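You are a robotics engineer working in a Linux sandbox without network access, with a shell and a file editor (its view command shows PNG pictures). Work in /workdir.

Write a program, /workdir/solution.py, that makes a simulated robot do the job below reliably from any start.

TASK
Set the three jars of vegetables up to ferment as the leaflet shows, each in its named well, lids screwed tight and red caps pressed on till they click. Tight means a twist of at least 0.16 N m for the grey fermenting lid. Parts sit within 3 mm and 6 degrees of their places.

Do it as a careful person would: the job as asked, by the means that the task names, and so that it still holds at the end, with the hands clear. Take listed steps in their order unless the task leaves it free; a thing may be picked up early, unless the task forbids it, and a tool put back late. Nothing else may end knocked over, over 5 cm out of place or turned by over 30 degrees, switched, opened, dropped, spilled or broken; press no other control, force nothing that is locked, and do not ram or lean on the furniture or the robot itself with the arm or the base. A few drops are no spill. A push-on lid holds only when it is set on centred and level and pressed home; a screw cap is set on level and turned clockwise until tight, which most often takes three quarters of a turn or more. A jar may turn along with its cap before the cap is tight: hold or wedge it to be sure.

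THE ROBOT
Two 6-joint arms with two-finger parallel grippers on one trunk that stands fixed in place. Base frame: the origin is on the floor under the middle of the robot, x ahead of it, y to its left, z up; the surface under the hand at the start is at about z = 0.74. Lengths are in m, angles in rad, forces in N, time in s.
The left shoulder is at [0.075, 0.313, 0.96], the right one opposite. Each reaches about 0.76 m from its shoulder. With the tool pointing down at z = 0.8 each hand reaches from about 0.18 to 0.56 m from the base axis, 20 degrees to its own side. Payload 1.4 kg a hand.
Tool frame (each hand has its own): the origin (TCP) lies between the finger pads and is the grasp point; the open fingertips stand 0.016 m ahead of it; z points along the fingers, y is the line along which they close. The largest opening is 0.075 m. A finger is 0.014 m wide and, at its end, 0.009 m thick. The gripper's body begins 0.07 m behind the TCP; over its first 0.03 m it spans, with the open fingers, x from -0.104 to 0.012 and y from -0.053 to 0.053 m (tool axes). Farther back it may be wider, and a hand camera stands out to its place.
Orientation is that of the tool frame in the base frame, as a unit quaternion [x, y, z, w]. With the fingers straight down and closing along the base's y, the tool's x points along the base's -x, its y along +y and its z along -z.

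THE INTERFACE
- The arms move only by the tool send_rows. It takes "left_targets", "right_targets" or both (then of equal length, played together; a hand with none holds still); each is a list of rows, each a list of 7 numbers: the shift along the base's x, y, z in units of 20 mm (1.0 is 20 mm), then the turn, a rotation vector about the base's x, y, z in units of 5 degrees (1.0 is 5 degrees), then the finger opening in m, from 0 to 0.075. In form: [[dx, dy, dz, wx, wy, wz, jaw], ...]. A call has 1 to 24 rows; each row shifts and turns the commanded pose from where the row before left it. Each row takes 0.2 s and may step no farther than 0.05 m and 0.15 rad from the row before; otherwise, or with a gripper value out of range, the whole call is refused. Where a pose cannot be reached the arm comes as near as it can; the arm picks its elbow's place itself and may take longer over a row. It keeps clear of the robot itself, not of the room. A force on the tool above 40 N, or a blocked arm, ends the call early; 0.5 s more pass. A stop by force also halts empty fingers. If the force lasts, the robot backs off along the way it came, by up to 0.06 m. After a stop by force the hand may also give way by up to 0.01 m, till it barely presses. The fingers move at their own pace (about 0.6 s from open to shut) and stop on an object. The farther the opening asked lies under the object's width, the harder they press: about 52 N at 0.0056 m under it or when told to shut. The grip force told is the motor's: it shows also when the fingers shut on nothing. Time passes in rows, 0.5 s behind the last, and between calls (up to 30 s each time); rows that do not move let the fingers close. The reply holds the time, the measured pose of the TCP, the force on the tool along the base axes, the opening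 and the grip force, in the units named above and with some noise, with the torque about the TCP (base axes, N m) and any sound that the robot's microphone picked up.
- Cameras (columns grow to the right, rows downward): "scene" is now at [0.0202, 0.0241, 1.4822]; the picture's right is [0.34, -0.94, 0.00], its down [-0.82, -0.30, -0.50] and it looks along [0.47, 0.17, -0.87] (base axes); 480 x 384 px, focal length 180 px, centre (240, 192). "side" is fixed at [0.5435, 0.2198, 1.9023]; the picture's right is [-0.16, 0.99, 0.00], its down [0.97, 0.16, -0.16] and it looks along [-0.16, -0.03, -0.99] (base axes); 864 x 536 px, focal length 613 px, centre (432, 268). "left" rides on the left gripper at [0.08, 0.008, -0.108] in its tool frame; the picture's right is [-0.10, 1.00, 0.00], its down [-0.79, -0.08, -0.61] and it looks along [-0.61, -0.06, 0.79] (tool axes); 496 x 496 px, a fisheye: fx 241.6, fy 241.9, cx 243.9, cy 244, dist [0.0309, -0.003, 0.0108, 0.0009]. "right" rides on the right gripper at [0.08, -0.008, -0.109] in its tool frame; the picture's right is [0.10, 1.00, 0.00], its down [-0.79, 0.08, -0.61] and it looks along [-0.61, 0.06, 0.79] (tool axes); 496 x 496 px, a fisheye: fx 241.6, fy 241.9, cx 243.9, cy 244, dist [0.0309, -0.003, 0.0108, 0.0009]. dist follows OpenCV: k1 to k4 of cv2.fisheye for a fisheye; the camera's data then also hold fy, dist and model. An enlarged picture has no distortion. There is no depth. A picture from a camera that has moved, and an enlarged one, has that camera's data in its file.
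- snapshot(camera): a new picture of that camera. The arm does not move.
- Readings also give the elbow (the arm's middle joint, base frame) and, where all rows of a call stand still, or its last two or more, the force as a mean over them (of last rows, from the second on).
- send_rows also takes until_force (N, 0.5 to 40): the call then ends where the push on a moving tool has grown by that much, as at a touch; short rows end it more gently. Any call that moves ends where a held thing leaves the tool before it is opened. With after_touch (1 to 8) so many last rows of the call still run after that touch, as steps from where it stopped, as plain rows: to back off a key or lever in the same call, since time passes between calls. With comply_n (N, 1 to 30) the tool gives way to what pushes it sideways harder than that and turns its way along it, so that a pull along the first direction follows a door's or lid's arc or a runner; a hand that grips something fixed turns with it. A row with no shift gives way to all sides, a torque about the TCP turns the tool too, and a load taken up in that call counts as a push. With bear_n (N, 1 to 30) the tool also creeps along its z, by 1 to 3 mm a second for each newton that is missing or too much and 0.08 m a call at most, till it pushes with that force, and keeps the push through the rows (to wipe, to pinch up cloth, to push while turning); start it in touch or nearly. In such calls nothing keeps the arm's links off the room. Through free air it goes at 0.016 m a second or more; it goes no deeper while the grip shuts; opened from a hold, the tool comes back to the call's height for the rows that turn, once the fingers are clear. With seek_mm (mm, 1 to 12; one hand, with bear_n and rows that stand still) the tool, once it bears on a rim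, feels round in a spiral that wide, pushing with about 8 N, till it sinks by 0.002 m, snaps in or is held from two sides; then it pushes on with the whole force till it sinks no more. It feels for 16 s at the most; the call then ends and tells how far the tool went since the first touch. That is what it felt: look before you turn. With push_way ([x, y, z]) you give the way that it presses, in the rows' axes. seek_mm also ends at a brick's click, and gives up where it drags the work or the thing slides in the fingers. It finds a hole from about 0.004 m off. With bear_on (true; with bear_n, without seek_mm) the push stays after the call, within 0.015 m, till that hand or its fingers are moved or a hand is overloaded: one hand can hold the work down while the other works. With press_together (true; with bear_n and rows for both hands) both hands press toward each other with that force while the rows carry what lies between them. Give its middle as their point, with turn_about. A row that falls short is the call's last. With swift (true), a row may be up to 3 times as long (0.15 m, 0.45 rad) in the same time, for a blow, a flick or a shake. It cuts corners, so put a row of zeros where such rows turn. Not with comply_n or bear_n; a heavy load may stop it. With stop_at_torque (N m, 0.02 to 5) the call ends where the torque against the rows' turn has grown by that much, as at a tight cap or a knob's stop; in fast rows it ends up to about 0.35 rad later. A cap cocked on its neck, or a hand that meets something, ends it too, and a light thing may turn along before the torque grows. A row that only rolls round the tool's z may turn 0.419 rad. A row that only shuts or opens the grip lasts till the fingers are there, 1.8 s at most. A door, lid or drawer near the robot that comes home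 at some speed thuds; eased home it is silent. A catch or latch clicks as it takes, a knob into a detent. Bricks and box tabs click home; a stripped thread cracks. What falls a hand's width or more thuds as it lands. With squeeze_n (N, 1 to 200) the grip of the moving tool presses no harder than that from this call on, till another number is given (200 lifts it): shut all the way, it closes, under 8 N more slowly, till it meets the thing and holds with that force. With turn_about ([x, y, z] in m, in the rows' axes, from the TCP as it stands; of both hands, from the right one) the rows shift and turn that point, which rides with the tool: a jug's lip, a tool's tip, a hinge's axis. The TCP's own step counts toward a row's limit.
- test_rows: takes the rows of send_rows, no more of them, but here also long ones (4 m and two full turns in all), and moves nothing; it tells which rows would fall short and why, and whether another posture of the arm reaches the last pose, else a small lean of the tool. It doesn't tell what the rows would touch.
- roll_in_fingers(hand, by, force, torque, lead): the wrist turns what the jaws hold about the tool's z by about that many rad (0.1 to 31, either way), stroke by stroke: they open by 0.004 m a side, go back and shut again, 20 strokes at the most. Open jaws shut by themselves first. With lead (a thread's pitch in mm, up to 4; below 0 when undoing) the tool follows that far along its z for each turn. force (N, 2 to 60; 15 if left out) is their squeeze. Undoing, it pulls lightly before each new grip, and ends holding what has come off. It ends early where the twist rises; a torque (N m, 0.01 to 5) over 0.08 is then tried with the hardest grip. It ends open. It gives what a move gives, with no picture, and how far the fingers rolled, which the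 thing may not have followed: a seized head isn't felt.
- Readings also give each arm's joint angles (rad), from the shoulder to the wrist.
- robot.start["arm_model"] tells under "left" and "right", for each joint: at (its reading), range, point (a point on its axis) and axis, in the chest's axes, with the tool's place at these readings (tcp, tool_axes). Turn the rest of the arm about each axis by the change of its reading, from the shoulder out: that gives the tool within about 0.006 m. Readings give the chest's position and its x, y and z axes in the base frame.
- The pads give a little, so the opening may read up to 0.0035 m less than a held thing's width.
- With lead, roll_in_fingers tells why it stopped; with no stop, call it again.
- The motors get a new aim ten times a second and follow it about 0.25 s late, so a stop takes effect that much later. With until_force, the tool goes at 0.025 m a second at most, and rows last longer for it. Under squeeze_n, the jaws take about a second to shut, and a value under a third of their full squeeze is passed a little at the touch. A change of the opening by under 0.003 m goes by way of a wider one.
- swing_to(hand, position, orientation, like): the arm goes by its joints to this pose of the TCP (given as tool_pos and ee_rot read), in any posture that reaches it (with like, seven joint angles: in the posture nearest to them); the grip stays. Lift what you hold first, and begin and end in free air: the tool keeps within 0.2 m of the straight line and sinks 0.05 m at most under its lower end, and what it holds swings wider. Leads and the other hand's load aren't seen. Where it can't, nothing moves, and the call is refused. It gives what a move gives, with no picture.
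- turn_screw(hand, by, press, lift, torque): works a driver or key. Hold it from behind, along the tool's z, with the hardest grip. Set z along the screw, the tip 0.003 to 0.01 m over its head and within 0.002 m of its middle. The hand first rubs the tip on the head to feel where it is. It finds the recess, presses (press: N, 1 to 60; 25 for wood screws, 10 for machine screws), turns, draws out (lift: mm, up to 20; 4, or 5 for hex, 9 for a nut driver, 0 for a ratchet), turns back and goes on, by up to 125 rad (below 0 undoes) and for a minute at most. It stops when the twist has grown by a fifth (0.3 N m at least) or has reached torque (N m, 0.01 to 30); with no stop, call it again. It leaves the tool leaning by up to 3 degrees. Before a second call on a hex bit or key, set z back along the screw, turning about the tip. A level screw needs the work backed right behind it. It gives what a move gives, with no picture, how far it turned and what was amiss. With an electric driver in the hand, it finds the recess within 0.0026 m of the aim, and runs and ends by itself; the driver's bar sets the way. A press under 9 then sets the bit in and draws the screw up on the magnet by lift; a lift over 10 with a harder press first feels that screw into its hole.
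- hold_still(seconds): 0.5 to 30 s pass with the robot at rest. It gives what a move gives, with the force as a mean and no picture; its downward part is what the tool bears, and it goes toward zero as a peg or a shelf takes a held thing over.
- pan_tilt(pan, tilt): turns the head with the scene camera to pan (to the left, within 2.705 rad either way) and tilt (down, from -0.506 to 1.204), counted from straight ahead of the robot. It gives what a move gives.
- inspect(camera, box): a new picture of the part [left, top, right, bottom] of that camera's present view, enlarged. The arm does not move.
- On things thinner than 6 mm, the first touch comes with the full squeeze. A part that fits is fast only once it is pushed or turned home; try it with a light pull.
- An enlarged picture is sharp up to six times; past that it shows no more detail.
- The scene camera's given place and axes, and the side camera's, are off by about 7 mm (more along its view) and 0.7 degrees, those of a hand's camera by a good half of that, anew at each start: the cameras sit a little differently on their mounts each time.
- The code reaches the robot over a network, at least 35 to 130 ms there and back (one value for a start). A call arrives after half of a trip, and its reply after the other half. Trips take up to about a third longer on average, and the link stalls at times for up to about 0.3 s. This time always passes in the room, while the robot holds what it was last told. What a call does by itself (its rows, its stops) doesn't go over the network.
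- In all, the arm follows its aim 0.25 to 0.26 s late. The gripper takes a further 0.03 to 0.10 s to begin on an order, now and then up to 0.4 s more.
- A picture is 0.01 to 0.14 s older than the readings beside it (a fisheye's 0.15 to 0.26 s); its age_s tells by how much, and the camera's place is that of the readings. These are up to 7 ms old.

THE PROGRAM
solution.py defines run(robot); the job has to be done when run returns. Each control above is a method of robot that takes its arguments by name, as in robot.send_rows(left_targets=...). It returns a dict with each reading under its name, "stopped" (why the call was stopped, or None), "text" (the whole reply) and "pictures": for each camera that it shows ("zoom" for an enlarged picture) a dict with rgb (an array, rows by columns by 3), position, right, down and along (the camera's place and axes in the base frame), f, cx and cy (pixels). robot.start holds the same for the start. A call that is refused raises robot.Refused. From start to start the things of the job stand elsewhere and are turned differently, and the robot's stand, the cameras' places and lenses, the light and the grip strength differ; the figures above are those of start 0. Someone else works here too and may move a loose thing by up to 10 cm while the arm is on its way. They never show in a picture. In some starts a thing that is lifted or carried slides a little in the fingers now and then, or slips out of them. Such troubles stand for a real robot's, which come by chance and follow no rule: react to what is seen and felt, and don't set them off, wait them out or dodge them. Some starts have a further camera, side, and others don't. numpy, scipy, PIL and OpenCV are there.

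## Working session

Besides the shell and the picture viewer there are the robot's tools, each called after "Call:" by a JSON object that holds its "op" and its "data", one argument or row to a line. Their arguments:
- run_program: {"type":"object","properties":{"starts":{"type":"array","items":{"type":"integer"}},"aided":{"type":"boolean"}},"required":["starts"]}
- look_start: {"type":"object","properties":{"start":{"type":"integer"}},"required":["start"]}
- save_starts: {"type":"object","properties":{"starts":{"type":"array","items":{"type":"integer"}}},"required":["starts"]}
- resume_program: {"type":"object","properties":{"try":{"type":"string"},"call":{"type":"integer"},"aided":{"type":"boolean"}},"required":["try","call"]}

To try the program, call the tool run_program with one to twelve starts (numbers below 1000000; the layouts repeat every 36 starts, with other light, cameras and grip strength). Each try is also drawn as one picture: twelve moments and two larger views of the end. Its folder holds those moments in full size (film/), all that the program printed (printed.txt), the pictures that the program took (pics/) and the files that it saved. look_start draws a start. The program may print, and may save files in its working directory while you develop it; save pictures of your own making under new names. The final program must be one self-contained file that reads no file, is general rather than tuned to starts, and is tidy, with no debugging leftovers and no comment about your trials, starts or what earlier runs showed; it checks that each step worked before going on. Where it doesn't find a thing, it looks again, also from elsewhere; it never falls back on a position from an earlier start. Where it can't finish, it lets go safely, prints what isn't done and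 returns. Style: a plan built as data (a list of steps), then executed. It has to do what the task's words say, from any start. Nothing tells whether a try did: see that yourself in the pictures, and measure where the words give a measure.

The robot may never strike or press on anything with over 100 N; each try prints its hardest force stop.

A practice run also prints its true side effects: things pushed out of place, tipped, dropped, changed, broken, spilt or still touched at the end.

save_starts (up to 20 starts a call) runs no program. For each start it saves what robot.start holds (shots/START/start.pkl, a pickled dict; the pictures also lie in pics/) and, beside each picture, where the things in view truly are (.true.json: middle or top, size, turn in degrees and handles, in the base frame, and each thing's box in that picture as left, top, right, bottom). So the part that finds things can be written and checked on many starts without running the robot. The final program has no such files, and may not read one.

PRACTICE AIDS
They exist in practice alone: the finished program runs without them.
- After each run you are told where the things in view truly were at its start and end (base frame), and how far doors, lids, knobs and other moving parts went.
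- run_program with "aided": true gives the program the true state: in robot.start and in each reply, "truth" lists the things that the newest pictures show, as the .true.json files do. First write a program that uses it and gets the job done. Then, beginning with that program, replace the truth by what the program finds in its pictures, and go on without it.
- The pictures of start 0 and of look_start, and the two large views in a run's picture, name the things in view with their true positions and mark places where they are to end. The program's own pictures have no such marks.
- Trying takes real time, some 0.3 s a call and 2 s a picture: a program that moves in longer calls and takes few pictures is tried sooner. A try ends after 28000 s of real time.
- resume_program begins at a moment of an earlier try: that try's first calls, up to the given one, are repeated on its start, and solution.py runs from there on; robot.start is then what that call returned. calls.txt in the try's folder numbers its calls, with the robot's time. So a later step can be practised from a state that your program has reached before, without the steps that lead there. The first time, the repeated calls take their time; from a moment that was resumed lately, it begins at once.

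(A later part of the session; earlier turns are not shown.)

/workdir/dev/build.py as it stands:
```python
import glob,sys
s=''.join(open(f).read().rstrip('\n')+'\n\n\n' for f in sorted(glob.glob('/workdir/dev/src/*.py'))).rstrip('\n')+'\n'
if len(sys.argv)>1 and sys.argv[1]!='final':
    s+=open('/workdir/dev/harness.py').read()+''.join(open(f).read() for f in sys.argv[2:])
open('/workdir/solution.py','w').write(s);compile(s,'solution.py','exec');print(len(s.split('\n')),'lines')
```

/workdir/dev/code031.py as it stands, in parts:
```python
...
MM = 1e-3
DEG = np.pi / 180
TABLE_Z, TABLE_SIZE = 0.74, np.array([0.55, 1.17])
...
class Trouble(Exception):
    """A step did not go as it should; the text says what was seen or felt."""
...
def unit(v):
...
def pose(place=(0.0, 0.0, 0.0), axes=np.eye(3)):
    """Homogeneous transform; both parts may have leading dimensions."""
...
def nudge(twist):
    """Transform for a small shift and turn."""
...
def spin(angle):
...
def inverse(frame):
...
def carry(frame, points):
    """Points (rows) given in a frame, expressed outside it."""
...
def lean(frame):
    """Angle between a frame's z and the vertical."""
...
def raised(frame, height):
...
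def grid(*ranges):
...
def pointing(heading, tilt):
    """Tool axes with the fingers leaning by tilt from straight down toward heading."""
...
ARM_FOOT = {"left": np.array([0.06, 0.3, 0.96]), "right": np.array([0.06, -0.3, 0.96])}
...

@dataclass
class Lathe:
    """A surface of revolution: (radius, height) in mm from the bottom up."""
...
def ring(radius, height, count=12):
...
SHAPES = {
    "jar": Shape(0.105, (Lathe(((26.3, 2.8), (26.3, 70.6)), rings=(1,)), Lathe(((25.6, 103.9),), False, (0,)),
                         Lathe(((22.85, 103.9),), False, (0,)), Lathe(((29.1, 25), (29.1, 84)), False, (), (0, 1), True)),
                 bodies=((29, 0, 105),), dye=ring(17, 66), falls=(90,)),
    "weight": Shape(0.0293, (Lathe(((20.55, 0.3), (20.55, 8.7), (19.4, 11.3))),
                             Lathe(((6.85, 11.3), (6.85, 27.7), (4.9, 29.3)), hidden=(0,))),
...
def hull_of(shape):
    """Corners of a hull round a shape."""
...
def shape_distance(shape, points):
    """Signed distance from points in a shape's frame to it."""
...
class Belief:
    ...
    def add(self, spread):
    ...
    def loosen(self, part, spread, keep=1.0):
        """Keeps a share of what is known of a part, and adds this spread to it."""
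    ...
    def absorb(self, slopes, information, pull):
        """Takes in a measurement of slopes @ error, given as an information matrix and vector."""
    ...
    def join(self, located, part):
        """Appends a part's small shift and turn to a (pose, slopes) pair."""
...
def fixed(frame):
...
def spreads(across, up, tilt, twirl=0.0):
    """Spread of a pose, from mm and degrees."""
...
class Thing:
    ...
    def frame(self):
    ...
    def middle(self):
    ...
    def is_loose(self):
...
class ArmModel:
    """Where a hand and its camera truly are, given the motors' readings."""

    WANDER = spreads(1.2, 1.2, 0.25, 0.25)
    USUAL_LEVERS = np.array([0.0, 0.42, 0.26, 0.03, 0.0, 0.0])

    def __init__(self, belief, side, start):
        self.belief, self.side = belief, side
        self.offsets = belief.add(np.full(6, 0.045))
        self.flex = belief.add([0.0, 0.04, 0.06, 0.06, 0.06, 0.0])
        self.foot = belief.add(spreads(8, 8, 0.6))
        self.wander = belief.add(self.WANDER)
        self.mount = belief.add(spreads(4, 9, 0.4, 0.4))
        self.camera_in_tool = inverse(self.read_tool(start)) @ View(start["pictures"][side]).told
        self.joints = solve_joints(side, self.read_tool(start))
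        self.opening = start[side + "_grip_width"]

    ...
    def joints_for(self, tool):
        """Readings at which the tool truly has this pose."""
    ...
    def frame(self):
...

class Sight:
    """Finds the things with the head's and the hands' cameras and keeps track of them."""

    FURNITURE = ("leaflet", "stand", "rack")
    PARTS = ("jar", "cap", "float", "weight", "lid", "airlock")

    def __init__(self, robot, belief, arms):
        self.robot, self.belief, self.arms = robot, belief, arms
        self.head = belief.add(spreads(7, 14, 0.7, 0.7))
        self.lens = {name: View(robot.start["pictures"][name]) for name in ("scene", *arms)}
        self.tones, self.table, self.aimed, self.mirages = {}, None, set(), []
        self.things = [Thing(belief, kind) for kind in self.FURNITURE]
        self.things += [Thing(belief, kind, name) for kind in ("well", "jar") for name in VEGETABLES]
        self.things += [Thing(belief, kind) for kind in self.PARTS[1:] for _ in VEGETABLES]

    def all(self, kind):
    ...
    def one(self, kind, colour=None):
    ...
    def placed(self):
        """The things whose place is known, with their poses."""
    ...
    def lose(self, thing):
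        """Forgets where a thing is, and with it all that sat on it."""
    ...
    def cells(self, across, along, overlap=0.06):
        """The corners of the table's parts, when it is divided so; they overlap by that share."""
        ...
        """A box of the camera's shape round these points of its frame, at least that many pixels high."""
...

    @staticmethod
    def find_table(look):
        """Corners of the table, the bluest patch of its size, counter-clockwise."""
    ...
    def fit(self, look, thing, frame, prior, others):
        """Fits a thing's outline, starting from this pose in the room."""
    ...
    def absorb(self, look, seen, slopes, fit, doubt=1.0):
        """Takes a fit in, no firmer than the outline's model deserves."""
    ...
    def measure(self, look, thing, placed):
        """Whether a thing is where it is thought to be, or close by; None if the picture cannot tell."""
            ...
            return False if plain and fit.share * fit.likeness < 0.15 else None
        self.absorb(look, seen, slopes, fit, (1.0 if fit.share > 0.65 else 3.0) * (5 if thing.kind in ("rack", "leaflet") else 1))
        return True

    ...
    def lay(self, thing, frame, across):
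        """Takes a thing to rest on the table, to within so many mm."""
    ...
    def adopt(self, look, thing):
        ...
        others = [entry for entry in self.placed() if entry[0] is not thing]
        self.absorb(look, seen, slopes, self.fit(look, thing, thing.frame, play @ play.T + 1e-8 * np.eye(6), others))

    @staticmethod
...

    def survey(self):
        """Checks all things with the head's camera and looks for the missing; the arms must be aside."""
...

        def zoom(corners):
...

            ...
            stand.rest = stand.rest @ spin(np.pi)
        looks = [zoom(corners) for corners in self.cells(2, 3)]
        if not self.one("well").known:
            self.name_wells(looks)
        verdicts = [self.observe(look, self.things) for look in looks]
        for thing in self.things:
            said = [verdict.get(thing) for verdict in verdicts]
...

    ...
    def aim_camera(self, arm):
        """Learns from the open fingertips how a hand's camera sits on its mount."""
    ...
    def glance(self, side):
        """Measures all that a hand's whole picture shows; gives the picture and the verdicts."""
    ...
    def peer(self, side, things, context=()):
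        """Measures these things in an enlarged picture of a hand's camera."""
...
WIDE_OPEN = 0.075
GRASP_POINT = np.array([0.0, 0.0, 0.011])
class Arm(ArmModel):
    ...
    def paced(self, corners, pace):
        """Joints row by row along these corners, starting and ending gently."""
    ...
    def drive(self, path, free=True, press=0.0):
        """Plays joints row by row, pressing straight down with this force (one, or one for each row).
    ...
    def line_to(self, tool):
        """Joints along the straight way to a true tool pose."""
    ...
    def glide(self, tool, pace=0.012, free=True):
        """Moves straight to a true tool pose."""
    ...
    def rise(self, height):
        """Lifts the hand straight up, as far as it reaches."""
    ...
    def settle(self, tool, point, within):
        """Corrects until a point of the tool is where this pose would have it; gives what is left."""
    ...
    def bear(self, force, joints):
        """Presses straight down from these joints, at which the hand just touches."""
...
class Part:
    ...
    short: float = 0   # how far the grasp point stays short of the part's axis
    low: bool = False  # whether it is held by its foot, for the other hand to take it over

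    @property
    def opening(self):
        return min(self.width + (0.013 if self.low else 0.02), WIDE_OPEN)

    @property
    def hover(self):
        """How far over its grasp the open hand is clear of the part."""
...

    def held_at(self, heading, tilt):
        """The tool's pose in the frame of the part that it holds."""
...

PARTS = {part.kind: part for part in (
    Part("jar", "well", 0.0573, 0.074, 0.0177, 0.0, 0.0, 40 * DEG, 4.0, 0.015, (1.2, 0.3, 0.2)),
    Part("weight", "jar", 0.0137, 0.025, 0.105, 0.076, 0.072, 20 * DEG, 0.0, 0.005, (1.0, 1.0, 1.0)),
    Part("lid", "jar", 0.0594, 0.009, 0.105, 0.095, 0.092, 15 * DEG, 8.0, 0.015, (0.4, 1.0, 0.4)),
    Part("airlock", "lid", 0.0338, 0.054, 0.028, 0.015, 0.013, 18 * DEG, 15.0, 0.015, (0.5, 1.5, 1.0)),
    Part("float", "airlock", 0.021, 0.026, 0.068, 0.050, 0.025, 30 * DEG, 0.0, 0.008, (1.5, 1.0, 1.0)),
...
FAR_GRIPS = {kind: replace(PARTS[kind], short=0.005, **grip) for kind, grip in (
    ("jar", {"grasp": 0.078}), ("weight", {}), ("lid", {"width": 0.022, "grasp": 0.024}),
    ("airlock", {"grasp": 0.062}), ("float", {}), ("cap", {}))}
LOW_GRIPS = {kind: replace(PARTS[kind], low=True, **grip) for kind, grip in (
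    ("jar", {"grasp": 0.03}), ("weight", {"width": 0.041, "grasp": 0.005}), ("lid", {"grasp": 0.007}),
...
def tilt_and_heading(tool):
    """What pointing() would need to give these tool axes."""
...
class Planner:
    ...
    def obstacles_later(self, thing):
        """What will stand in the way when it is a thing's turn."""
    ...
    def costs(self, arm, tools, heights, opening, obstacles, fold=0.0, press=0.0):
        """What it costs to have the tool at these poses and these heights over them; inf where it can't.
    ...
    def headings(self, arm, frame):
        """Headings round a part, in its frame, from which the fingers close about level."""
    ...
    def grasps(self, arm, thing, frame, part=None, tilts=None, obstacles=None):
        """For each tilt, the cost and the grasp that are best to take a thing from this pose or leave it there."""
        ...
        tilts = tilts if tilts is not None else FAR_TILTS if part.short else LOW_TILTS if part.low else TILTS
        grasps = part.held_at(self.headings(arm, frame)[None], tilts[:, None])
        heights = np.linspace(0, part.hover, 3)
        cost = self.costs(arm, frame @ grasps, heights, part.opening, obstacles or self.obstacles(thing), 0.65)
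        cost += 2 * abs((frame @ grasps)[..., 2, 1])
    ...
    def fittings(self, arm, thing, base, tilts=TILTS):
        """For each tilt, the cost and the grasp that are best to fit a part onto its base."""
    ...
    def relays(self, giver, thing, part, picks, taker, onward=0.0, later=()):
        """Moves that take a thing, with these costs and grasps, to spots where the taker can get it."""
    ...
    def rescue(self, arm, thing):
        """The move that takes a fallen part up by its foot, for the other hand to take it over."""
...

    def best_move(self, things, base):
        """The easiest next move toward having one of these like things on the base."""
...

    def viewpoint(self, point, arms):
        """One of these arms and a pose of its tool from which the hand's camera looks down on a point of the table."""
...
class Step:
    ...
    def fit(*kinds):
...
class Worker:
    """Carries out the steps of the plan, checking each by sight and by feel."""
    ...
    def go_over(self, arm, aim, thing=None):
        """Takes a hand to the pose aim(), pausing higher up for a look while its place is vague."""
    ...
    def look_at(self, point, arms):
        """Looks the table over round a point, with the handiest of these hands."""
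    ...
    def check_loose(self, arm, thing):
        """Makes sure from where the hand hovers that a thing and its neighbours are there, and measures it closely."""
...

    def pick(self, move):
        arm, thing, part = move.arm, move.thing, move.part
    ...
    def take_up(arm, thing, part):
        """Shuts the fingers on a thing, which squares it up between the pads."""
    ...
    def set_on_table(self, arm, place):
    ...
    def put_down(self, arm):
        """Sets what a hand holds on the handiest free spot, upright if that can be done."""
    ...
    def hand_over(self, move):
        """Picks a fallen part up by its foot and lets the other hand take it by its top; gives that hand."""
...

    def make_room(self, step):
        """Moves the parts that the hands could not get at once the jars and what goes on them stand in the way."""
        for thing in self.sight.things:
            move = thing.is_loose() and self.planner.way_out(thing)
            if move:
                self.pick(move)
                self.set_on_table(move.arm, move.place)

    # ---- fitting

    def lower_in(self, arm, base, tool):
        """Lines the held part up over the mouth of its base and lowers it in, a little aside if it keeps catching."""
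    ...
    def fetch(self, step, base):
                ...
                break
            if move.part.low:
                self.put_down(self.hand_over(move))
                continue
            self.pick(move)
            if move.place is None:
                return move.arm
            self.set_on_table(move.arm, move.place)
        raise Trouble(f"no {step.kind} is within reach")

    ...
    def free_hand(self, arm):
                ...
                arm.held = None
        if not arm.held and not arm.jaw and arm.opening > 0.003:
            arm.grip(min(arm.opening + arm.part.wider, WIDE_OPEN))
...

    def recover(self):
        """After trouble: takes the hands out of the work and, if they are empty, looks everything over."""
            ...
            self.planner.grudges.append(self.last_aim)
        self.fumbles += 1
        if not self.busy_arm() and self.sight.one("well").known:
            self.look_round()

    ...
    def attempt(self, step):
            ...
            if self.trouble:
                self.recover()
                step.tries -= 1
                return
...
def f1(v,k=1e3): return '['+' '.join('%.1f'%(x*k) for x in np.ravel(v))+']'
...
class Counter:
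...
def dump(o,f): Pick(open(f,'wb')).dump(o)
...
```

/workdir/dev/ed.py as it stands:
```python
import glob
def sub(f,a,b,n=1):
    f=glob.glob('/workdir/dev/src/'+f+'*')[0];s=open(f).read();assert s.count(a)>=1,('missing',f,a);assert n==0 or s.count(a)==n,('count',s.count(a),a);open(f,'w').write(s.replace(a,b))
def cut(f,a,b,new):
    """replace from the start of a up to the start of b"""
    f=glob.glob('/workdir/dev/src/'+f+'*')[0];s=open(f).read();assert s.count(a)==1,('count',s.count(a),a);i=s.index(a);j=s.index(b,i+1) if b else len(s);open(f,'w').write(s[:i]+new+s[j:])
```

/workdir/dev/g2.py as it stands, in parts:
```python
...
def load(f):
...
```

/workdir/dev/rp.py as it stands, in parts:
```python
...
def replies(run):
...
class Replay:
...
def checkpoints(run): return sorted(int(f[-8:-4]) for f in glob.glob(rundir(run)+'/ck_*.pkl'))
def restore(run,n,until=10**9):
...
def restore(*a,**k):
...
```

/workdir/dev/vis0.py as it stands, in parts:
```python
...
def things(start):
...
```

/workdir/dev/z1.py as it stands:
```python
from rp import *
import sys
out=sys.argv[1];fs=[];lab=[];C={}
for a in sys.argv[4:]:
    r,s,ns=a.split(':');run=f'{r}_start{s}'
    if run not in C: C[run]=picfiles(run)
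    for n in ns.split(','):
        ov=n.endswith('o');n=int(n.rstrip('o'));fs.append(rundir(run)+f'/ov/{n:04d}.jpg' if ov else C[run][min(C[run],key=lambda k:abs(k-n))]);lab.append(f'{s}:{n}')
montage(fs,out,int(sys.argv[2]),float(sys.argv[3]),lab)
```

```bash
cd /workdir/dev; cat > truths.py <<'E'
import glob,pickle,re,numpy as np,os
from rp import replies
T={}
if os.path.exists('/workdir/dev/truths.pkl'): T=pickle.load(open('/workdir/dev/truths.pkl','rb'))
else:
    for d in glob.glob('/workdir/runs/02[1-9]_start*')+glob.glob('/workdir/runs/030_start*'):
        L=int(d.split('start')[1])%36
        if L in T or not os.path.exists(d+'/replies.pkl'): continue
        o={}
        for n,(name,k,r) in replies(d).items():
            if n<14 and r.get('pictures'):
                for x in r.get('truth') or []: o[tuple(np.round(x['centre'],2))]=(x['name'].split()[-1],np.array(x['centre']))
        if o: T[L]=list(o.values())
    K='stand jar weight airlock float jar weight airlock float jar weight airlock float lid cap lid'.split()
    P={18:'395 208 366 558 412 687 613 -120 371 -171 528 322 388 432 443 -93 292 -36 532 419 521 596 423 8 434 -199 301 434 502 -279 534 218',
    19:'349 260 520 509 375 587 330 -185 371 -102 498 646 345 513 571 -240 288 -115 670 568 262 603 421 -120 317 -232 479 349 342 -35 460 138',
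    20:'389 278 448 720 286 509 612 -26 282 -186 434 599 496 496 344 -198 274 -130 365 497 326 640 461 -152 271 230 513 341 513 257 492 151',
    21:'442 263 455 489 365 467 507 -95 345 262 493 609 417 765 524 71 567 291 725 607 577 429 498 -257 399 -46 391 592 346 53 444 36',
    22:'369 174 472 453 393 596 659 -134 513 -300 523 350 362 444 372 -364 724 -216 519 574 574 470 765 -154 583 36 523 239 436 -171 495 143',
    23:'330 284 372 722 337 525 449 53 484 -261 537 482 536 598 365 91 640 12 452 603 327 631 419 -186 468 -37 445 507 407 -14 483 294',
    24:'415 81 441 462 520 363 696 -158 483 -271 428 330 336 377 509 -154 643 -152 647 446 417 544 560 -383 671 -251 572 271 441 -334 574 172',
    25:'343 306 483 794 358 510 467 42 679 40 342 703 574 732 669 -20 295 -114 571 619 374 580 351 -56 420 -152 467 440 325 70 533 349'}
    Z=dict(stand=.754,jar=.792,weight=.755,airlock=.774,float=.755,lid=.754,cap=.746)
    for L,s in P.items(): T[L]=[(k,np.r_[p/1e3,Z[k]]) for k,p in zip(K,np.array(s.split(),float).reshape(-1,2))]
    pickle.dump(T,open('/workdir/dev/truths.pkl','wb'))
E
cat > t2.py <<'E'
# replay first surveys; compare with the truth
import rp,sys
from rp import *
from truths import T
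from scipy.optimize import least_squares
rp.LOG=open(os.devnull,'w')
runs={}
for d in sorted(glob.glob('/workdir/runs/02[3689]_start*')+glob.glob('/workdir/runs/03*_start*')): runs[int(d.split('start')[1])]=d.split('/')[-1]
if len(sys.argv)>1: runs={k:v for k,v in runs.items() if str(k) in sys.argv[1:]}
E=[]
for st,run in sorted(runs.items()):
    R=Replay(run,0,30);W=Worker(Counter(R));S=W.sight
    while R.R[R.n+1][0]!='snapshot': R.n+=1
    try: S.survey()
    except (End,Trouble) as e: print(st,e)
    cam=S.belief.join(fixed(S.lens['scene'].told),S.head)[0];told=S.lens['scene'].told;pairs=[]
    for t in S.things:
        c=[p for k,p in T[st%36] if k==t.kind and t.known and norm(p-t.middle)<.075 and abs(p[2]-t.middle[2])<.005]
        if c: pairs.append((t.middle,min(c,key=lambda p:norm(p-t.middle))))
    a,b=np.array(pairs).transpose(1,0,2);rays=unit(carry(inverse(cam),a))
    x=least_squares(lambda x:np.r_[(unit(carry(inverse(told@nudge(x)),b))-rays).ravel()/.0015,x/spreads(20,30,2,2)],np.zeros(6),loss='soft_l1').x
    e=norm(a-b,axis=1);m=S.belief.mean[S.head];E.append(np.r_[x,e.mean(),e.max()])
    print(st,'true',f1(x[:3]),f1(x[3:],1/DEG),'est z %.0f'%(m[2]*1e3),'err %.0f/%.0f'%(e.mean()*1e3,e.max()*1e3),'stand %.2f'%S.one('stand').match,'wells',*['%.2f'%w.match for w in S.all('well')],'miss',[t.kind for t in S.things if not t.known])
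E=np.array(E);r=np.sqrt((E**2).mean(0));print('rms',f1(r[:3]),f1(r[3:6],1/DEG),f1(r[6:]))
E
time python t2.py 2>&1 | cut -c1-150
```

```text
1 true [2.7 -3.9 7.6] [-0.0 -0.8 -1.2] est z -1 err 14/20 stand 0.99 wells 1.00 1.00 1.00 miss []
2 true [-2.3 -0.6 6.8] [-0.2 -0.7 -0.4] est z -0 err 13/16 stand 0.99 wells 0.91 0.96 0.99 miss []
Traceback (most recent call last):
  File "/workdir/dev/t2.py", line 12, in <module>
    R=Replay(run,0,30);W=Worker(Counter(R));S=W.sight
  File "/workdir/dev/rp.py", line 21, in __init__
    def __init__(s,run,n=0,until=10**9): s.run=rundir(run);s.start=pickle.load(open(s.run+'/start.pkl','rb'));s.R=replies(run);s.n=n;s.until=until;s.f
                                                                                                                                                      
  File "/workdir/dev/rp.py", line 18, in picfiles
    ns=[n for n in R if R[n][0] in('snapshot','inspect')];assert len(fs)==len(ns),(len(fs),len(ns));return dict(zip(ns,fs))
                                                                 ^^^^^^^^^^^^^^^^
AssertionError: (0, 187)
real	0m15.490s
user	0m14.960s
sys	0m0.606s
```

```bash
cd /workdir/dev; sed -i "s|^for d in sorted(glob.glob('/workdir/runs/02\[3689\]_start\*')+glob.glob('/workdir/runs/03\*_start\*')): runs|for d in sorted(glob.glob('/workdir/runs/02[1-9]_start*')+glob.glob('/workdir/runs/03*_start*')):\n    if glob.glob(d+'/pics/*zoom.png') and os.path.exists(d+'/replies.pkl'): runs|" t2.py; time python t2.py 2>&1 | cut -c1-150; df -h /workdir | tail -1
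```

```text
1 true [2.7 -3.9 7.6] [-0.0 -0.8 -1.2] est z -1 err 14/20 stand 0.99 wells 1.00 1.00 1.00 miss []
2 true [-2.3 -0.6 6.8] [-0.2 -0.7 -0.4] est z -0 err 13/16 stand 0.99 wells 0.91 0.96 0.99 miss []
5 true [0.3 -4.7 -2.5] [-0.1 0.2 -0.7] est z -5 err 3/5 stand 0.99 wells 1.00 1.00 1.00 miss ['airlock']
8 true [-6.7 1.6 3.5] [0.7 0.2 -0.1] est z -1 err 7/9 stand 0.99 wells 0.98 1.00 1.00 miss []
10 true [0.7 -1.4 -2.0] [0.2 0.5 0.0] est z -4 err 8/11 stand 0.99 wells 1.00 1.00 1.00 miss []
11 true [1.1 -0.3 -2.3] [-0.5 0.4 -0.2] est z -3 err 5/7 stand 0.99 wells 0.99 1.00 0.99 miss []
12 true [-10.5 -1.4 0.9] [-0.3 0.2 -0.1] est z -1 err 8/10 stand 0.99 wells 0.99 1.00 1.00 miss []
13 true [-1.8 -4.0 -2.4] [0.4 -0.5 0.4] est z -10 err 15/69 stand 0.99 wells 0.99 1.00 0.99 miss []
14 true [-4.8 -0.1 -2.5] [-0.7 0.4 -0.0] est z -3 err 5/7 stand 0.99 wells 1.00 1.00 1.00 miss []
16 true [8.1 -1.3 2.8] [-0.4 -0.5 -0.3] est z -0 err 4/7 stand 0.99 wells 1.00 1.00 1.00 miss []
17 true [2.9 -0.1 1.9] [-1.0 0.6 0.3] est z 2 err 14/18 stand 0.99 wells 0.99 1.00 0.98 miss []
18 true [-1.1 -6.6 6.4] [0.2 -0.3 0.6] est z -4 err 15/18 stand 0.99 wells 1.00 1.00 1.00 miss []
19 true [-6.0 0.4 4.6] [0.1 0.0 0.6] est z 1 err 7/9 stand 0.99 wells 0.99 1.00 0.98 miss []
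20 true [-2.3 -2.5 -24.2] [0.9 -1.0 -0.0] est z -4 err 32/58 stand 0.86 wells 0.16 0.18 0.00 miss []
21 true [2.1 4.4 7.4] [-0.3 -0.3 0.9] est z 4 err 6/15 stand 0.99 wells 0.99 1.00 0.99 miss []
22 true [-3.9 0.3 -2.5] [-0.2 -0.3 0.4] est z -6 err 6/8 stand 0.86 wells 0.99 1.00 0.99 miss ['airlock', 'airlock']
23 true [-3.2 4.6 0.7] [-0.3 -1.0 0.4] est z 0 err 15/17 stand 0.96 wells 0.99 1.00 0.98 miss []
24 true [8.0 3.8 4.3] [-0.9 0.0 0.1] est z 8 err 17/19 stand 0.99 wells 1.00 1.00 0.99 miss []
25 true [0.0 -0.9 2.5] [-0.4 0.2 0.1] est z -3 err 3/6 stand 0.99 wells 0.99 1.00 0.99 miss []
36 true [-3.0 -3.0 1.0] [-0.2 -0.0 0.3] est z -2 err 4/5 stand 0.91 wells 0.99 1.00 1.00 miss []
39 true [-4.4 -0.1 -8.5] [-0.6 0.6 0.2] est z -6 err 6/10 stand 0.99 wells 1.00 1.00 1.00 miss []
43 true [4.0 -0.0 6.5] [-0.0 -0.6 0.1] est z 4 err 5/8 stand 0.96 wells 1.00 1.00 0.99 miss []
46 true [-3.2 -5.4 -5.6] [-0.1 0.3 -0.5] est z -10 err 7/9 stand 0.99 wells 0.99 1.00 1.00 miss []
79 true [2.2 2.6 -1.8] [0.1 -0.4 0.8] est z -3 err 3/5 stand 0.99 wells 0.99 0.98 1.00 miss []
112 true [-7.8 -5.5 -4.2] [0.5 0.7 -0.3] est z -12 err 14/15 stand 0.99 wells 0.92 1.00 0.99 miss []
149 true [-2.5 -7.8 -1.9] [-0.0 0.2 -0.5] est z -8 err 7/9 stand 0.99 wells 1.00 1.00 1.00 miss ['airlock']
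186 true [3.3 2.2 -1.0] [-0.1 0.2 0.2] est z -1 err 6/7 stand 0.99 wells 1.00 1.00 0.98 miss []
222 true [-1.0 -3.6 -4.3] [0.5 0.1 0.7] est z -10 err 8/12 stand 0.99 wells 1.00 1.00 0.99 miss []
rms [4.4 3.4 6.2] [0.5 0.5 0.5] [10.9 20.5]
/dev/vda        252G  6.1G   76G   8% /
real	2m38.928s
user	2m38.502s
sys	0m1.883s
```

```bash
cd /workdir/dev; cat > t3.py <<'E'
import rp,sys
from rp import *
from truths import T
for L in sorted(T):
    o=[]
    for k,p in T[L]:
        d=min(norm((p-f)[:2]) for f in ARM_FOOT.values())
        if d>.64 and k not in('stand','leaflet'): o.append(f'{k}{"(lying)"*int(k=="airlock" and p[2]<.765)} {d*1e3:.0f}')
    print(L,*o,end=' | ')
print()
for st in(19,22,25):
    run=f'031_start{st}';W,_=restore(run,checkpoints(run)[-1])
    for t in W.sight.things:
        if t.is_loose(): print(st,t.kind,f1(t.middle),f1(t.frame[:3,2],1),[f1(norm((t.middle-f)[:2])) for f in ARM_FOOT.values()])
    print(W.sight.table.round(3).tolist(),[(t.kind,f1(t.middle),f1(t.frame[:2,0],1)) for t in W.sight.things[:3]])
E
python t3.py; python z1.py /tmp/z.png 3 1.2 031:19:603o 031:22:8o 031:25:581o
```

```text
0 jar 644 | 1 airlock 661 | 2 | 3 | 4 airlock 669 | 5 | 6 | 7 jar 655 | 8 | 9 jar 693 airlock 746 cap 683 | 10 | 11 | 12 jar 671 lid 727 | 13 lid 695 | 14 lid 645 | 15 airlock 687 airlock 666 jar 750 | 16 airlock 694 jar 643 | 17 jar 686 | 18 | 19 jar 666 | 20 | 21 jar 732 | 22 float 669 airlock 720 | 23 float 648 | 24 airlock 652 | 25 jar 650 float 671 weight 671 airlock 670 | 
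19 cap [726.5 -28.8 745.9] [0.0 -0.0 1.0] ['[743.2]', '[719.6]']
[[0.245, -0.39], [0.795, -0.381], [0.775, 0.789], [0.225, 0.779]] [('leaflet', '[588.5 248.4 872.9]', '[1.0 0.0]'), ('stand', '[346.3 254.6 753.8]', '[1.0 0.1]'), ('rack', '[527.5 -100.6 748.5]', '[1.0 -0.0]')]
22 cap [436.9 -174.7 745.8] [0.0 -0.0 1.0] ['[606.1]', '[397.2]']
22 float [725.4 -219.0 754.9] [-0.0 0.0 1.0] ['[843.8]', '[670.3]']
22 airlock [765.8 -156.6 757.0] [0.8 -0.6 -0.0] ['[840.6]', '[720.3]']
[[0.295, -0.485], [0.845, -0.485], [0.845, 0.685], [0.295, 0.685]] [('leaflet', '[633.0 122.0 872.9]', '[1.0 -0.0]'), ('stand', '[368.4 171.6 753.7]', '[1.0 -0.1]'), ('rack', '[582.7 -202.8 748.5]', '[1.0 -0.0]')]
25 cap [615.6 -94.5 745.9] [0.0 0.0 1.0] ['[681.4]', '[592.3]']
25 float [731.6 20.8 755.2] [-0.0 0.0 1.0] ['[727.3]', '[744.3]']
[[0.245, -0.265], [0.795, -0.265], [0.795, 0.905], [0.245, 0.905]] [('leaflet', '[594.2 298.7 872.7]', '[1.0 -0.0]'), ('stand', '[342.3 304.5 753.9]', '[1.0 -0.0]'), ('rack', '[528.8 1.6 748.6]', '[1.0 -0.0]')][ WARN:0@0.225] global loadsave.cpp:275 findDecoder imread_('/workdir/runs/031_start22/ov/0008.jpg'): can't open/read file: check file path/integrity
Traceback (most recent call last):
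  File "/workdir/dev/z1.py", line 9, in <module>
    montage(fs,out,int(sys.argv[2]),float(sys.argv[3]),lab)
    ~~~~~~~^^^^^^^^^^^^^^^^^^^^^^^^^^^^^^^^^^^^^^^^^^^^^^^^
  File "/workdir/dev/montage.py", line 4, in montage
    h=max(i.shape[0] for i in ims); w=max(i.shape[1] for i in ims)
  File "/workdir/dev/montage.py", line 4, in <genexpr>
    h=max(i.shape[0] for i in ims); w=max(i.shape[1] for i in ims)
          ^^^^^^^
AttributeError: 'NoneType' object has no attribute 'shape'
```

View /workdir/runs/031_start22/pics/000_side.png

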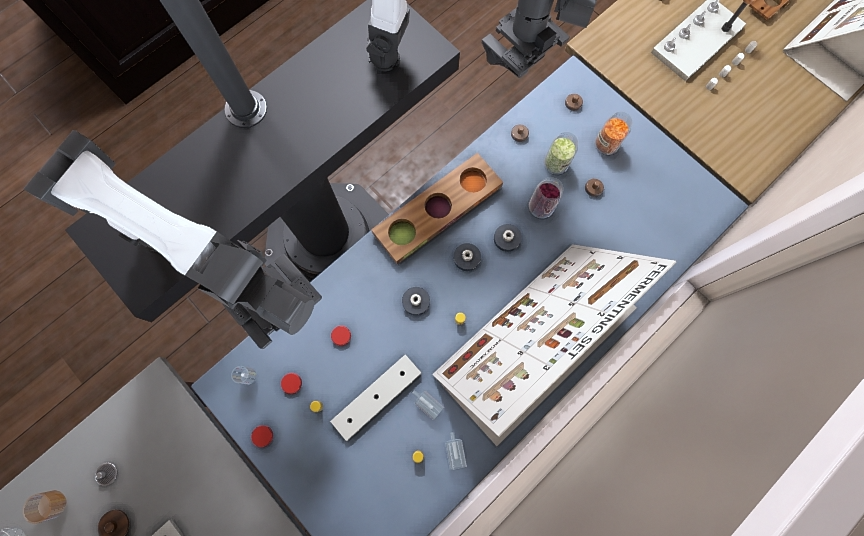

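```bash
cd /workdir/dev; cat > t4.py <<'E'
import rp,sys
from rp import *
W,_=restore('031_start19',13);S,P=W.sight,W.planner;arm=W.arms['right'];S.belief.mean[:]=0;S.table=S.table+[[0,0],[1,0],[1,0],[0,0]]
far=[(SHAPES['cap'],pose([0,3,0]))]
for k in PARTS:
    t=S.one(k);o=[]
    for part in(PARTS[k],FAR_GRIPS[k]):
        for d in np.arange(.8,.6,-.002):
            c,g=P.grasps(arm,t,pose([.06+d,-.3,TABLE_Z]),part,obstacles=far)
            if np.isfinite(c.min()): o.append('%.0f tilt %.0f'%(d*1e3,tilt_and_heading(g[c.argmin()])[0]/DEG));break
    print(k,o)
G=grid(np.arange(40,91,2.)*DEG,np.arange(-40,41,8)*DEG)
for op in(0,.04):
  for h in(6,12,20,28,34,68):
    o=[]
    for roll in(0,20,40,60,75,90,105):
        A=pose(axes=pointing(G[:,1],G[:,0]))@spin(roll*DEG)@pose([0,0,-.016])
        for d in np.arange(.82,.6,-.002):
            c=P.costs(arm,pose([.06+d,-.3,TABLE_Z+h*MM])@A,np.array([0.]),op,far)
            if np.isfinite(c.min()): o.append('r%d: %.0f t%.0f h%.0f'%(roll,d*1e3,*G[c.argmin()]/DEG));break
    print(op,h,*o,sep=' | ')
E
python t4.py
```

```text
jar ['756 tilt 75', '766 tilt 79']
weight ['720 tilt 60', '724 tilt 60']
lid ['690 tilt 50', '724 tilt 60']
airlock ['746 tilt 70', '756 tilt 73']
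float ['720 tilt 60', '724 tilt 60']
cap ['690 tilt 50', '706 tilt 54']
0 | 6 | r0: 706 t54 h0 | r20: 708 t54 h-8 | r40: 730 t60 h-8 | r60: 740 t62 h-16 | r75: 742 t60 h-16 | r90: 742 t58 h-16 | r105: 724 t48 h-8
0 | 12 | r0: 712 t56 h0 | r20: 720 t58 h-8 | r40: 736 t62 h-8 | r60: 748 t66 h-16 | r75: 748 t64 h-16 | r90: 750 t62 h-16 | r105: 736 t52 h-16
0 | 20 | r0: 718 t58 h0 | r20: 726 t60 h-8 | r40: 740 t64 h-8 | r60: 754 t70 h-16 | r75: 756 t68 h-16 | r90: 756 t66 h-16 | r105: 744 t56 h-16
0 | 28 | r0: 730 t62 h0 | r20: 732 t62 h-8 | r40: 748 t68 h-8 | r60: 760 t74 h-16 | r75: 760 t72 h-16 | r90: 762 t72 h-16 | r105: 752 t60 h-16
0 | 34 | r0: 736 t64 h0 | r20: 736 t64 h-8 | r40: 752 t70 h-8 | r60: 762 t76 h-16 | r75: 764 t76 h-16 | r90: 764 t72 h-16 | r105: 758 t64 h-16
0 | 68 | r0: 762 t76 h0 | r20: 764 t78 h-8 | r40: 770 t82 h-8 | r60: 770 t84 h-8 | r75: 772 t80 h-16 | r90: 772 t78 h-16 | r105: 772 t76 h-16
0.04 | 6 | r0: 706 t54 h0 | r20: 708 t54 h-8 | r40: 668 t40 h-16
0.04 | 12 | r0: 712 t56 h0 | r20: 720 t58 h-8 | r40: 736 t62 h-8 | r60: 712 t50 h-16 | r75: 708 t46 h-16 | r90: 716 t46 h-16 | r105: 720 t46 h-8
0.04 | 20 | r0: 718 t58 h0 | r20: 726 t60 h-8 | r40: 740 t64 h-8 | r60: 754 t70 h-16 | r75: 752 t66 h-16 | r90: 754 t64 h-16 | r105: 744 t56 h-16
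0.04 | 28 | r0: 730 t62 h0 | r20: 732 t62 h-8 | r40: 748 t68 h-8 | r60: 760 t74 h-16 | r75: 760 t72 h-16 | r90: 760 t68 h-16 | r105: 752 t60 h-16
0.04 | 34 | r0: 736 t64 h0 | r20: 736 t64 h-8 | r40: 752 t70 h-8 | r60: 762 t76 h-16 | r75: 764 t76 h-16 | r90: 764 t72 h-16 | r105: 758 t64 h-16
0.04 | 68 | r0: 762 t76 h0 | r20: 764 t78 h-8 | r40: 770 t82 h-8 | r60: 770 t84 h-8 | r75: 772 t80 h-16 | r90: 772 t78 h-16 | r105: 772 t76 h-16
```

```bash
cd /workdir/dev; cp -r src src_before_drag; cat > e1.py <<'E'
from ed import *
# --- parts
sub('60','''    low: bool = False  # whether it is held by its foot, for the other hand to take it over

    @property
    def opening(self):
        return min(self.width + (0.013 if self.low else 0.02), WIDE_OPEN)
''','''    low: bool = False  # whether it is held by its foot, for the other hand to take it over
    drags: bool = False     # whether it is not held at all, but drawn along under the shut fingertips
    rolls: tuple = (0,)     # degrees by which the hand may lie on its side, where it reaches farther

    @property
    def opening(self):
        return 0.0 if self.drags else min(self.width + (0.013 if self.low else 0.02), WIDE_OPEN)
''')
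sub('60','''("airlock", {"grasp": 0.062}), ("float", {}), ("cap", {}))}
''','''("airlock", {"grasp": 0.062}), ("float", {"rolls": (0, 20, -20, 32, -32, 44, -44)}), ("cap", {}))}
# Beyond that, it presses on a flat part this far short of its axis and this high, and draws it along.
DRAG_POINTS = {"weight": (0.013, 0.0113), "lid": (0.021, 0.0153), "cap": (0.011, 0.012)}
DRAG_PRESS = 3.0
''')
sub('60','''        grasps = part.held_at(self.headings(arm, frame)[None], tilts[:, None])
        heights = np.linspace(0, part.hover, 3)
''','''        grasps = part.held_at(self.headings(arm, frame)[:, None], tilts[:, None, None]) @ spin(np.radians(part.rolls))
        grasps, heights = grasps.reshape(len(tilts), -1, 4, 4), np.linspace(0, part.hover, 3)
''')
cut('60','    def best_move(','    def viewpoint(','''    def drag(self, arm, thing):
        """The move that draws a flat or fallen thing nearer under the shut fingertips of a hand that lies on its side."""
        frame, obstacles, hull = thing.frame, self.obstacles(thing), carry(thing.frame, hull_of(thing.shape))
        short, height = DRAG_POINTS[thing.kind] if lean(frame) < 1 else (0.0, np.ptp(hull[:, 2]))
        outward = spin(np.arctan2(*(thing.middle - ARM_FOOT[arm.side])[1::-1]))
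        touch = np.r_[thing.middle[:2], hull[:, 2].min()] + carry(outward, np.array([-short, 0, height + 0.005]))
        heading, tilt, roll = grid(np.arange(-32, 33, 8), np.arange(46, 79, 2), [-90, -75, -60, -45, 45, 60, 75, 90]).T * DEG
        tools = pose(touch) @ outward @ pose(axes=pointing(heading, tilt)) @ spin(roll) @ pose(-GRASP_POINT)
        cost = self.costs(arm, tools, np.array([0, 0.015, 0.03]), 0.0, obstacles, 0.8)
        tools, cost = tools[np.argsort(cost)[:30]], np.sort(cost)[:30]
        length, angle = grid([0.025, 0.05, 0.075, 0.1], np.arange(-50, 51, 25) * DEG).T
        ways = carry(outward, -length[:, None] * np.c_[np.cos(angle), np.sin(angle), 0 * angle])
        swept = hull + np.linspace(ways / 4, ways, 4, axis=1)[:, :, None]
        room = np.min([shape_distance(shape, carry(inverse(at), swept)).min(2) for shape, at in obstacles], 0)
        ends = np.where(room.min(1) > 0.004, 40 * (0.035 - room[:, -1]).clip(0) + abs(angle), np.inf)
        ends += 30 * (norm((thing.middle + ways - ARM_FOOT[arm.side])[:, :2], axis=1) - 0.63).clip(0)
        cost = cost + ends[:, None] + self.costs(arm, pose(ways)[:, None] @ tools, np.array([0, 0.03]), 0.0, obstacles)
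        way, tool = np.unravel_index(cost.argmin(), cost.shape)
        part = replace(PARTS[thing.kind], grasp=thing.shape.height, drags=True)
        return Move(cost.min() + 4, arm, thing, part, inverse(frame) @ tools[tool], pose(ways[way]) @ frame)

    def drags(self, things):
        """The moves that draw those of these things nearer which are far from both arms."""
        return [self.drag(arm, thing) for thing in things for arm in self.sight.arms.values()
                if is_far(thing) and (lean(thing.frame) > 1 or thing.kind in DRAG_POINTS)]

    def picks(self, thing):
        """For each arm and each grip that may suit a thing: the costs and the grasps to take it."""
        found, part = {}, PARTS[thing.kind]
        for arm in self.sight.arms.values() if lean(thing.frame) < 1.75 else ():
            found[arm, thing, part] = self.grasps(arm, thing, thing.frame)
            if found[arm, thing, part][0].min() > 2.0 and lean(thing.frame) < 1:
                cost, grasps = self.grasps(arm, thing, thing.frame, FAR_GRIPS[part.kind])
                found[arm, thing, FAR_GRIPS[part.kind]] = cost + 0.7, grasps
        return found

    def best_move(self, things, base):
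        """The easiest next move toward having one of these like things on the base."""
        arms, part = list(self.sight.arms.values()), PARTS[things[0].kind]
        fits = {arm: self.fittings(arm, things[0], base) for arm in arms}
        taker = min(arms, key=lambda arm: fits[arm][0].min())
        if things[0].parent is base:
            cost, grasps = fits[taker]
            return Move(cost.min(), taker, things[0], part, grasps[cost.argmin()])
        picks = {way: pick for thing in things for way, pick in self.picks(thing).items()}
        moves = [self.rescue(arm, thing) for thing in things for arm in arms if lean(thing.frame) > 1]
        for (arm, thing, grip), (cost, grasps) in picks.items():
            if grip is part:
                both = cost + fits[arm][0]
                moves.append(Move(both.min(), arm, thing, part, grasps[both.argmin()]))
        onward = fits[taker][0] + 1.0 + 0.6 * (part.kind == "airlock")
        for way, pick in sorted(picks.items(), key=lambda entry: entry[1][0].min()):
            if pick[0].min() + onward.min() < min(move.cost for move in moves):
                moves += self.relays(*way, pick, taker, onward)
        if min(move.cost for move in moves) > 5:
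            moves += self.drags(things)
        return min(moves, key=lambda move: move.cost)

    def way_out(self, thing):
        """A move that takes a thing from where it is far off or the growing stacks would hem it in, if it needs one."""
        arms, later = list(self.sight.arms.values()), self.obstacles_later(thing)
        places = pose(0.009 * np.array(ring(1, 0, 4))) @ thing.frame
        hemmed, place = max(((min(self.grasps(arm, thing, place, obstacles=later)[0].min() for arm in arms), place)
                             for place in places), key=lambda entry: entry[0])
        now = min(self.grasps(arm, thing, place)[0].min() for arm in arms)
        if hemmed < 1.6 or now + 0.8 >= hemmed and not is_far(thing):
            return None
        moves = [move for way, pick in self.picks(thing).items() if pick[0].min() < hemmed - 0.8
                 for move in self.relays(*way, pick, self.sight.arms["left"], later=later)]
        if min((move.cost for move in moves), default=np.inf) > 5:
            moves += self.drags([thing])
        return min((move for move in moves if move.cost < hemmed), key=lambda move: move.cost, default=None)

''')
sub('60','''@dataclass
class Move:''','''def is_far(thing):
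    return min(norm((thing.middle - foot)[:2]) for foot in ARM_FOOT.values()) > 0.67


@dataclass
class Move:''')
# --- job
cut('70','    def pick(self, move):','    @staticmethod\n    def take_up','''    def reach_for(self, move):
        """Brings the hand to its grasp on a thing, looking on the way."""
        arm, thing, part = move.arm, move.thing, move.part
        opening = part.opening if thing.is_loose() else min(part.width + part.wider + 0.004, WIDE_OPEN)

        def grasp(height=0.0):
            return raised(thing.frame @ move.grasp, height)

        if part.drags and arm.side not in self.sight.aimed:
            self.look_at(thing.middle * [0.6, 1, 1], [arm])
        arm.jaw = opening if arm.side in self.sight.aimed else WIDE_OPEN
        self.go_over(arm, lambda: grasp(part.hover), thing)
        if arm.side not in self.sight.aimed:
            self.sight.aim_camera(arm)
        if arm.jaw != opening:
            arm.grip(opening)
        if thing.is_loose():
            self.check_loose(arm, thing)
        else:
            self.sight.glance(arm.side)
        arm.settle(grasp(part.hover), GRASP_POINT, 3 * MM)
        arm.glide(grasp(0.002))
        if self.sight.peer(arm.side, [thing])[thing] is False and thing.is_loose() and lean(thing.frame) < 1:
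            self.sight.lose(thing)
            raise Trouble(f"the {thing.kind} is not at the fingertips")
        arm.settle(grasp(), GRASP_POINT, 1.3 * MM)

    def pick(self, move):
        self.reach_for(move)
        self.take_up(move.arm, move.thing, move.part)
        self.fumbles = 0

    def drag(self, move):
        """Presses lightly on a thing, draws it along the table and looks where it has got to."""
        arm, thing = move.arm, move.thing
        self.reach_for(move)
        way = pose((move.place - thing.frame)[:3, 3])
        path = arm.paced(arm.line_to(way @ arm.frame), 0.006)
        arm.bear(DRAG_PRESS, arm.joints)
        arm.drive(path, False, DRAG_PRESS)
        arm.bear(0.0, path[-1])
        self.sight.lay(thing, way @ thing.frame, 10)
        thing.strayed = True
        arm.rise(move.part.hover)
        self.check_loose(arm, thing)

    def relocate(self, move):
        """Brings a thing to another place on the table."""
        if move.part.drags:
            self.drag(move)
        elif move.part.low:
            self.put_down(self.hand_over(move))
        else:
            self.pick(move)
            self.set_on_table(move.arm, move.place)

''')
cut('70','    def make_room(','    # ---- fitting','''    def make_room(self, step):
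        """Moves the parts that the hands could not get at once the jars and what goes on them stand in the way."""
        for thing in self.sight.things:
            for _ in range(3):
                move = thing.is_loose() and self.planner.way_out(thing)
                if move:
                    self.relocate(move)
                if not (move and move.part.drags):
                    break

''')
sub('70','''            if move.part.low:
                self.put_down(self.hand_over(move))
                continue
            self.pick(move)
            if move.place is None:
                return move.arm
            self.set_on_table(move.arm, move.place)
''','''            if move.place is None and not move.part.low:
                self.pick(move)
                return move.arm
            self.relocate(move)
''')
sub('70','''        if not arm.held and not arm.jaw and arm.opening > 0.003:''','''        if not arm.held and not arm.jaw and arm.opening > 0.003 and arm.part:''')
# --- head gauge and doubts
sub('40','''        self.head = belief.add(spreads(7, 14, 0.7, 0.7))
''','''        self.head = belief.add(self.HEAD_SPREAD)
''')
sub('40','''    PARTS = ("jar", "cap", "float", "weight", "lid", "airlock")
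''','''    PARTS = ("jar", "cap", "float", "weight", "lid", "airlock")
    HEAD_SPREAD = spreads(7, 14, 0.7, 0.7)
''')
sub('40','''        self.absorb(look, seen, slopes, fit, (1.0 if fit.share > 0.65 else 3.0) * (5 if thing.kind in ("rack", "leaflet") else 1))
''','''        self.absorb(look, seen, slopes, fit, doubt_in(thing, fit))
''')
sub('40','''        self.absorb(look, seen, slopes, self.fit(look, thing, thing.frame, play @ play.T + 1e-8 * np.eye(6), others))
''','''        fit = self.fit(look, thing, thing.frame, play @ play.T + 1e-8 * np.eye(6), others)
        self.absorb(look, seen, slopes, fit, doubt_in(thing, fit) * (3 if thing.kind == "stand" else 1))
''')
sub('40','''class Sight:
''','''def doubt_in(thing, fit):
    """How many times less than usual a fit is to be trusted; rack and leaflet are modelled roughly."""
    return (1 if fit.share > 0.65 else 3) * (5 if thing.kind in ("rack", "leaflet") else 1)


class Sight:
''')
sub('40','''        looks = [zoom(corners) for corners in self.cells(2, 3)]
''','''        if not self.one("well").known:
            self.gauge_head(zoom(carry(stand.frame, hull_of(stand.shape))))
        looks = [zoom(corners) for corners in self.cells(2, 3)]
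''')
sub('40','''    def survey(self):''','''    def gauge_head(self, look):
        """Learns from the stand's size in an enlarged picture how far along its view the head's camera sits."""
        stand = self.one("stand")
        self.belief.loosen(self.head, [0, 0, self.HEAD_SPREAD[2], 0, 0, 0])
        self.belief.loosen(stand.part, stand.play / 2)
        self.measure(look, stand, self.placed())

    def unsettle(self, share):
        """Grows less sure of the cameras, the arms and the things' places, in case an early fit was a false one."""
        self.belief.loosen(self.head, share * self.HEAD_SPREAD)
        for arm in self.arms.values():
            self.belief.loosen(arm.offsets, np.full(6, share * 0.02))
            self.belief.loosen(arm.foot, share * arm.FOOT_SPREAD)
        for thing in self.things:
            if thing.known and not isinstance(thing.parent, Thing):
                self.belief.loosen(thing.part, share * thing.play)

    def survey(self):''')
sub('30','''    WANDER = spreads(1.2, 1.2, 0.25, 0.25)
''','''    WANDER, FOOT_SPREAD = spreads(1.2, 1.2, 0.25, 0.25), spreads(8, 8, 0.6)
''')
sub('30','belief.add(spreads(8, 8, 0.6))','belief.add(self.FOOT_SPREAD)')
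sub('70','''        self.fumbles += 1
''','''        self.fumbles += 1
        self.sight.unsettle(0.3 * min(tries - 1, 2))
''')
sub('70','''    def recover(self):''','''    def recover(self, tries):''')
sub('70','''                self.recover()
''','''                self.recover(step.tries - 1)
''')
E
python e1.py; python build.py dev; cat > t5.py <<'E'
import rp,sys
from rp import *
def show(m): return m and f'{m.thing.kind} {m.arm.side} cost {m.cost:.2f} at{f1(m.thing.middle)} drags {m.part.drags} short {m.part.short} low {m.part.low} yz {(m.thing.frame@m.grasp)[2,1]:.2f} tilt {np.arccos(-(m.thing.frame@m.grasp)[2,2])/DEG:.0f} to {m.place is not None and f1(m.place[:3,3])} j {f1(m.arm.joints_for(m.thing.frame@m.grasp),1)}'
if __name__=='__main__':
  for a in sys.argv[1:]:
    run,i=a.split(':');W,_=restore(run,checkpoints(run)[int(i)]);t0=time.time()
    for t in W.sight.things:
        m=t.is_loose() and W.planner.way_out(t)
        if m or t.is_loose() and is_far(t): print(a,t.kind,show(m))
    print('%.0f s'%(time.time()-t0))
E
python t5.py 031_start19:1 031_start19:-1 031_start22:1 031_start22:-1 031_start25:-1 029_start5:1 028_start12:1 031_start21:1
```

```text
2576 lines
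031_start19:1 cap cap right cost 5.68 at[730.3 -27.2 746.0] drags True short 0 low False yz 0.76 tilt 62 to [662.3 -100.5 740.0] j [0.3 1.4 0.9 -0.2 0.1 1.0]
5 s
031_start19:-1 cap cap right cost 4.77 at[726.5 -28.8 745.9] drags True short 0 low False yz 0.73 tilt 58 to [658.5 -102.1 739.9] j [0.3 1.3 1.0 -0.2 0.1 1.0]
0 s
031_start22:1 float None
031_start22:1 airlock airlock right cost 7.13 at[768.4 -156.8 757.1] drags True short 0 low False yz 0.81 tilt 70 to [715.5 -143.0 757.1] j [0.2 1.4 1.0 -0.4 -0.1 1.1]
3 s
031_start22:-1 float None
031_start22:-1 airlock airlock right cost 4.91 at[765.8 -156.6 757.0] drags True short 0 low False yz 0.80 tilt 68 to [639.5 -157.8 757.0] j [0.2 1.4 0.9 -0.3 -0.1 1.1]
1 s
031_start25:-1 float float right cost 4.22 at[731.6 20.8 755.2] drags False short 0.005 low False yz -0.63 tilt 66 to [500.0 230.0 740.0] j [0.4 1.4 0.8 -0.2 0.3 -0.8]
2 s
4 s
028_start12:1 jar None
028_start12:1 lid lid left cost 8.88 at[785.9 366.4 753.9] drags True short 0 low False yz -0.57 tilt 54 to [761.0 364.1 740.0] j [0.1 1.4 0.7 0.1 0.2 -1.0]
4 s
031_start21:1 jar None
4 s
```

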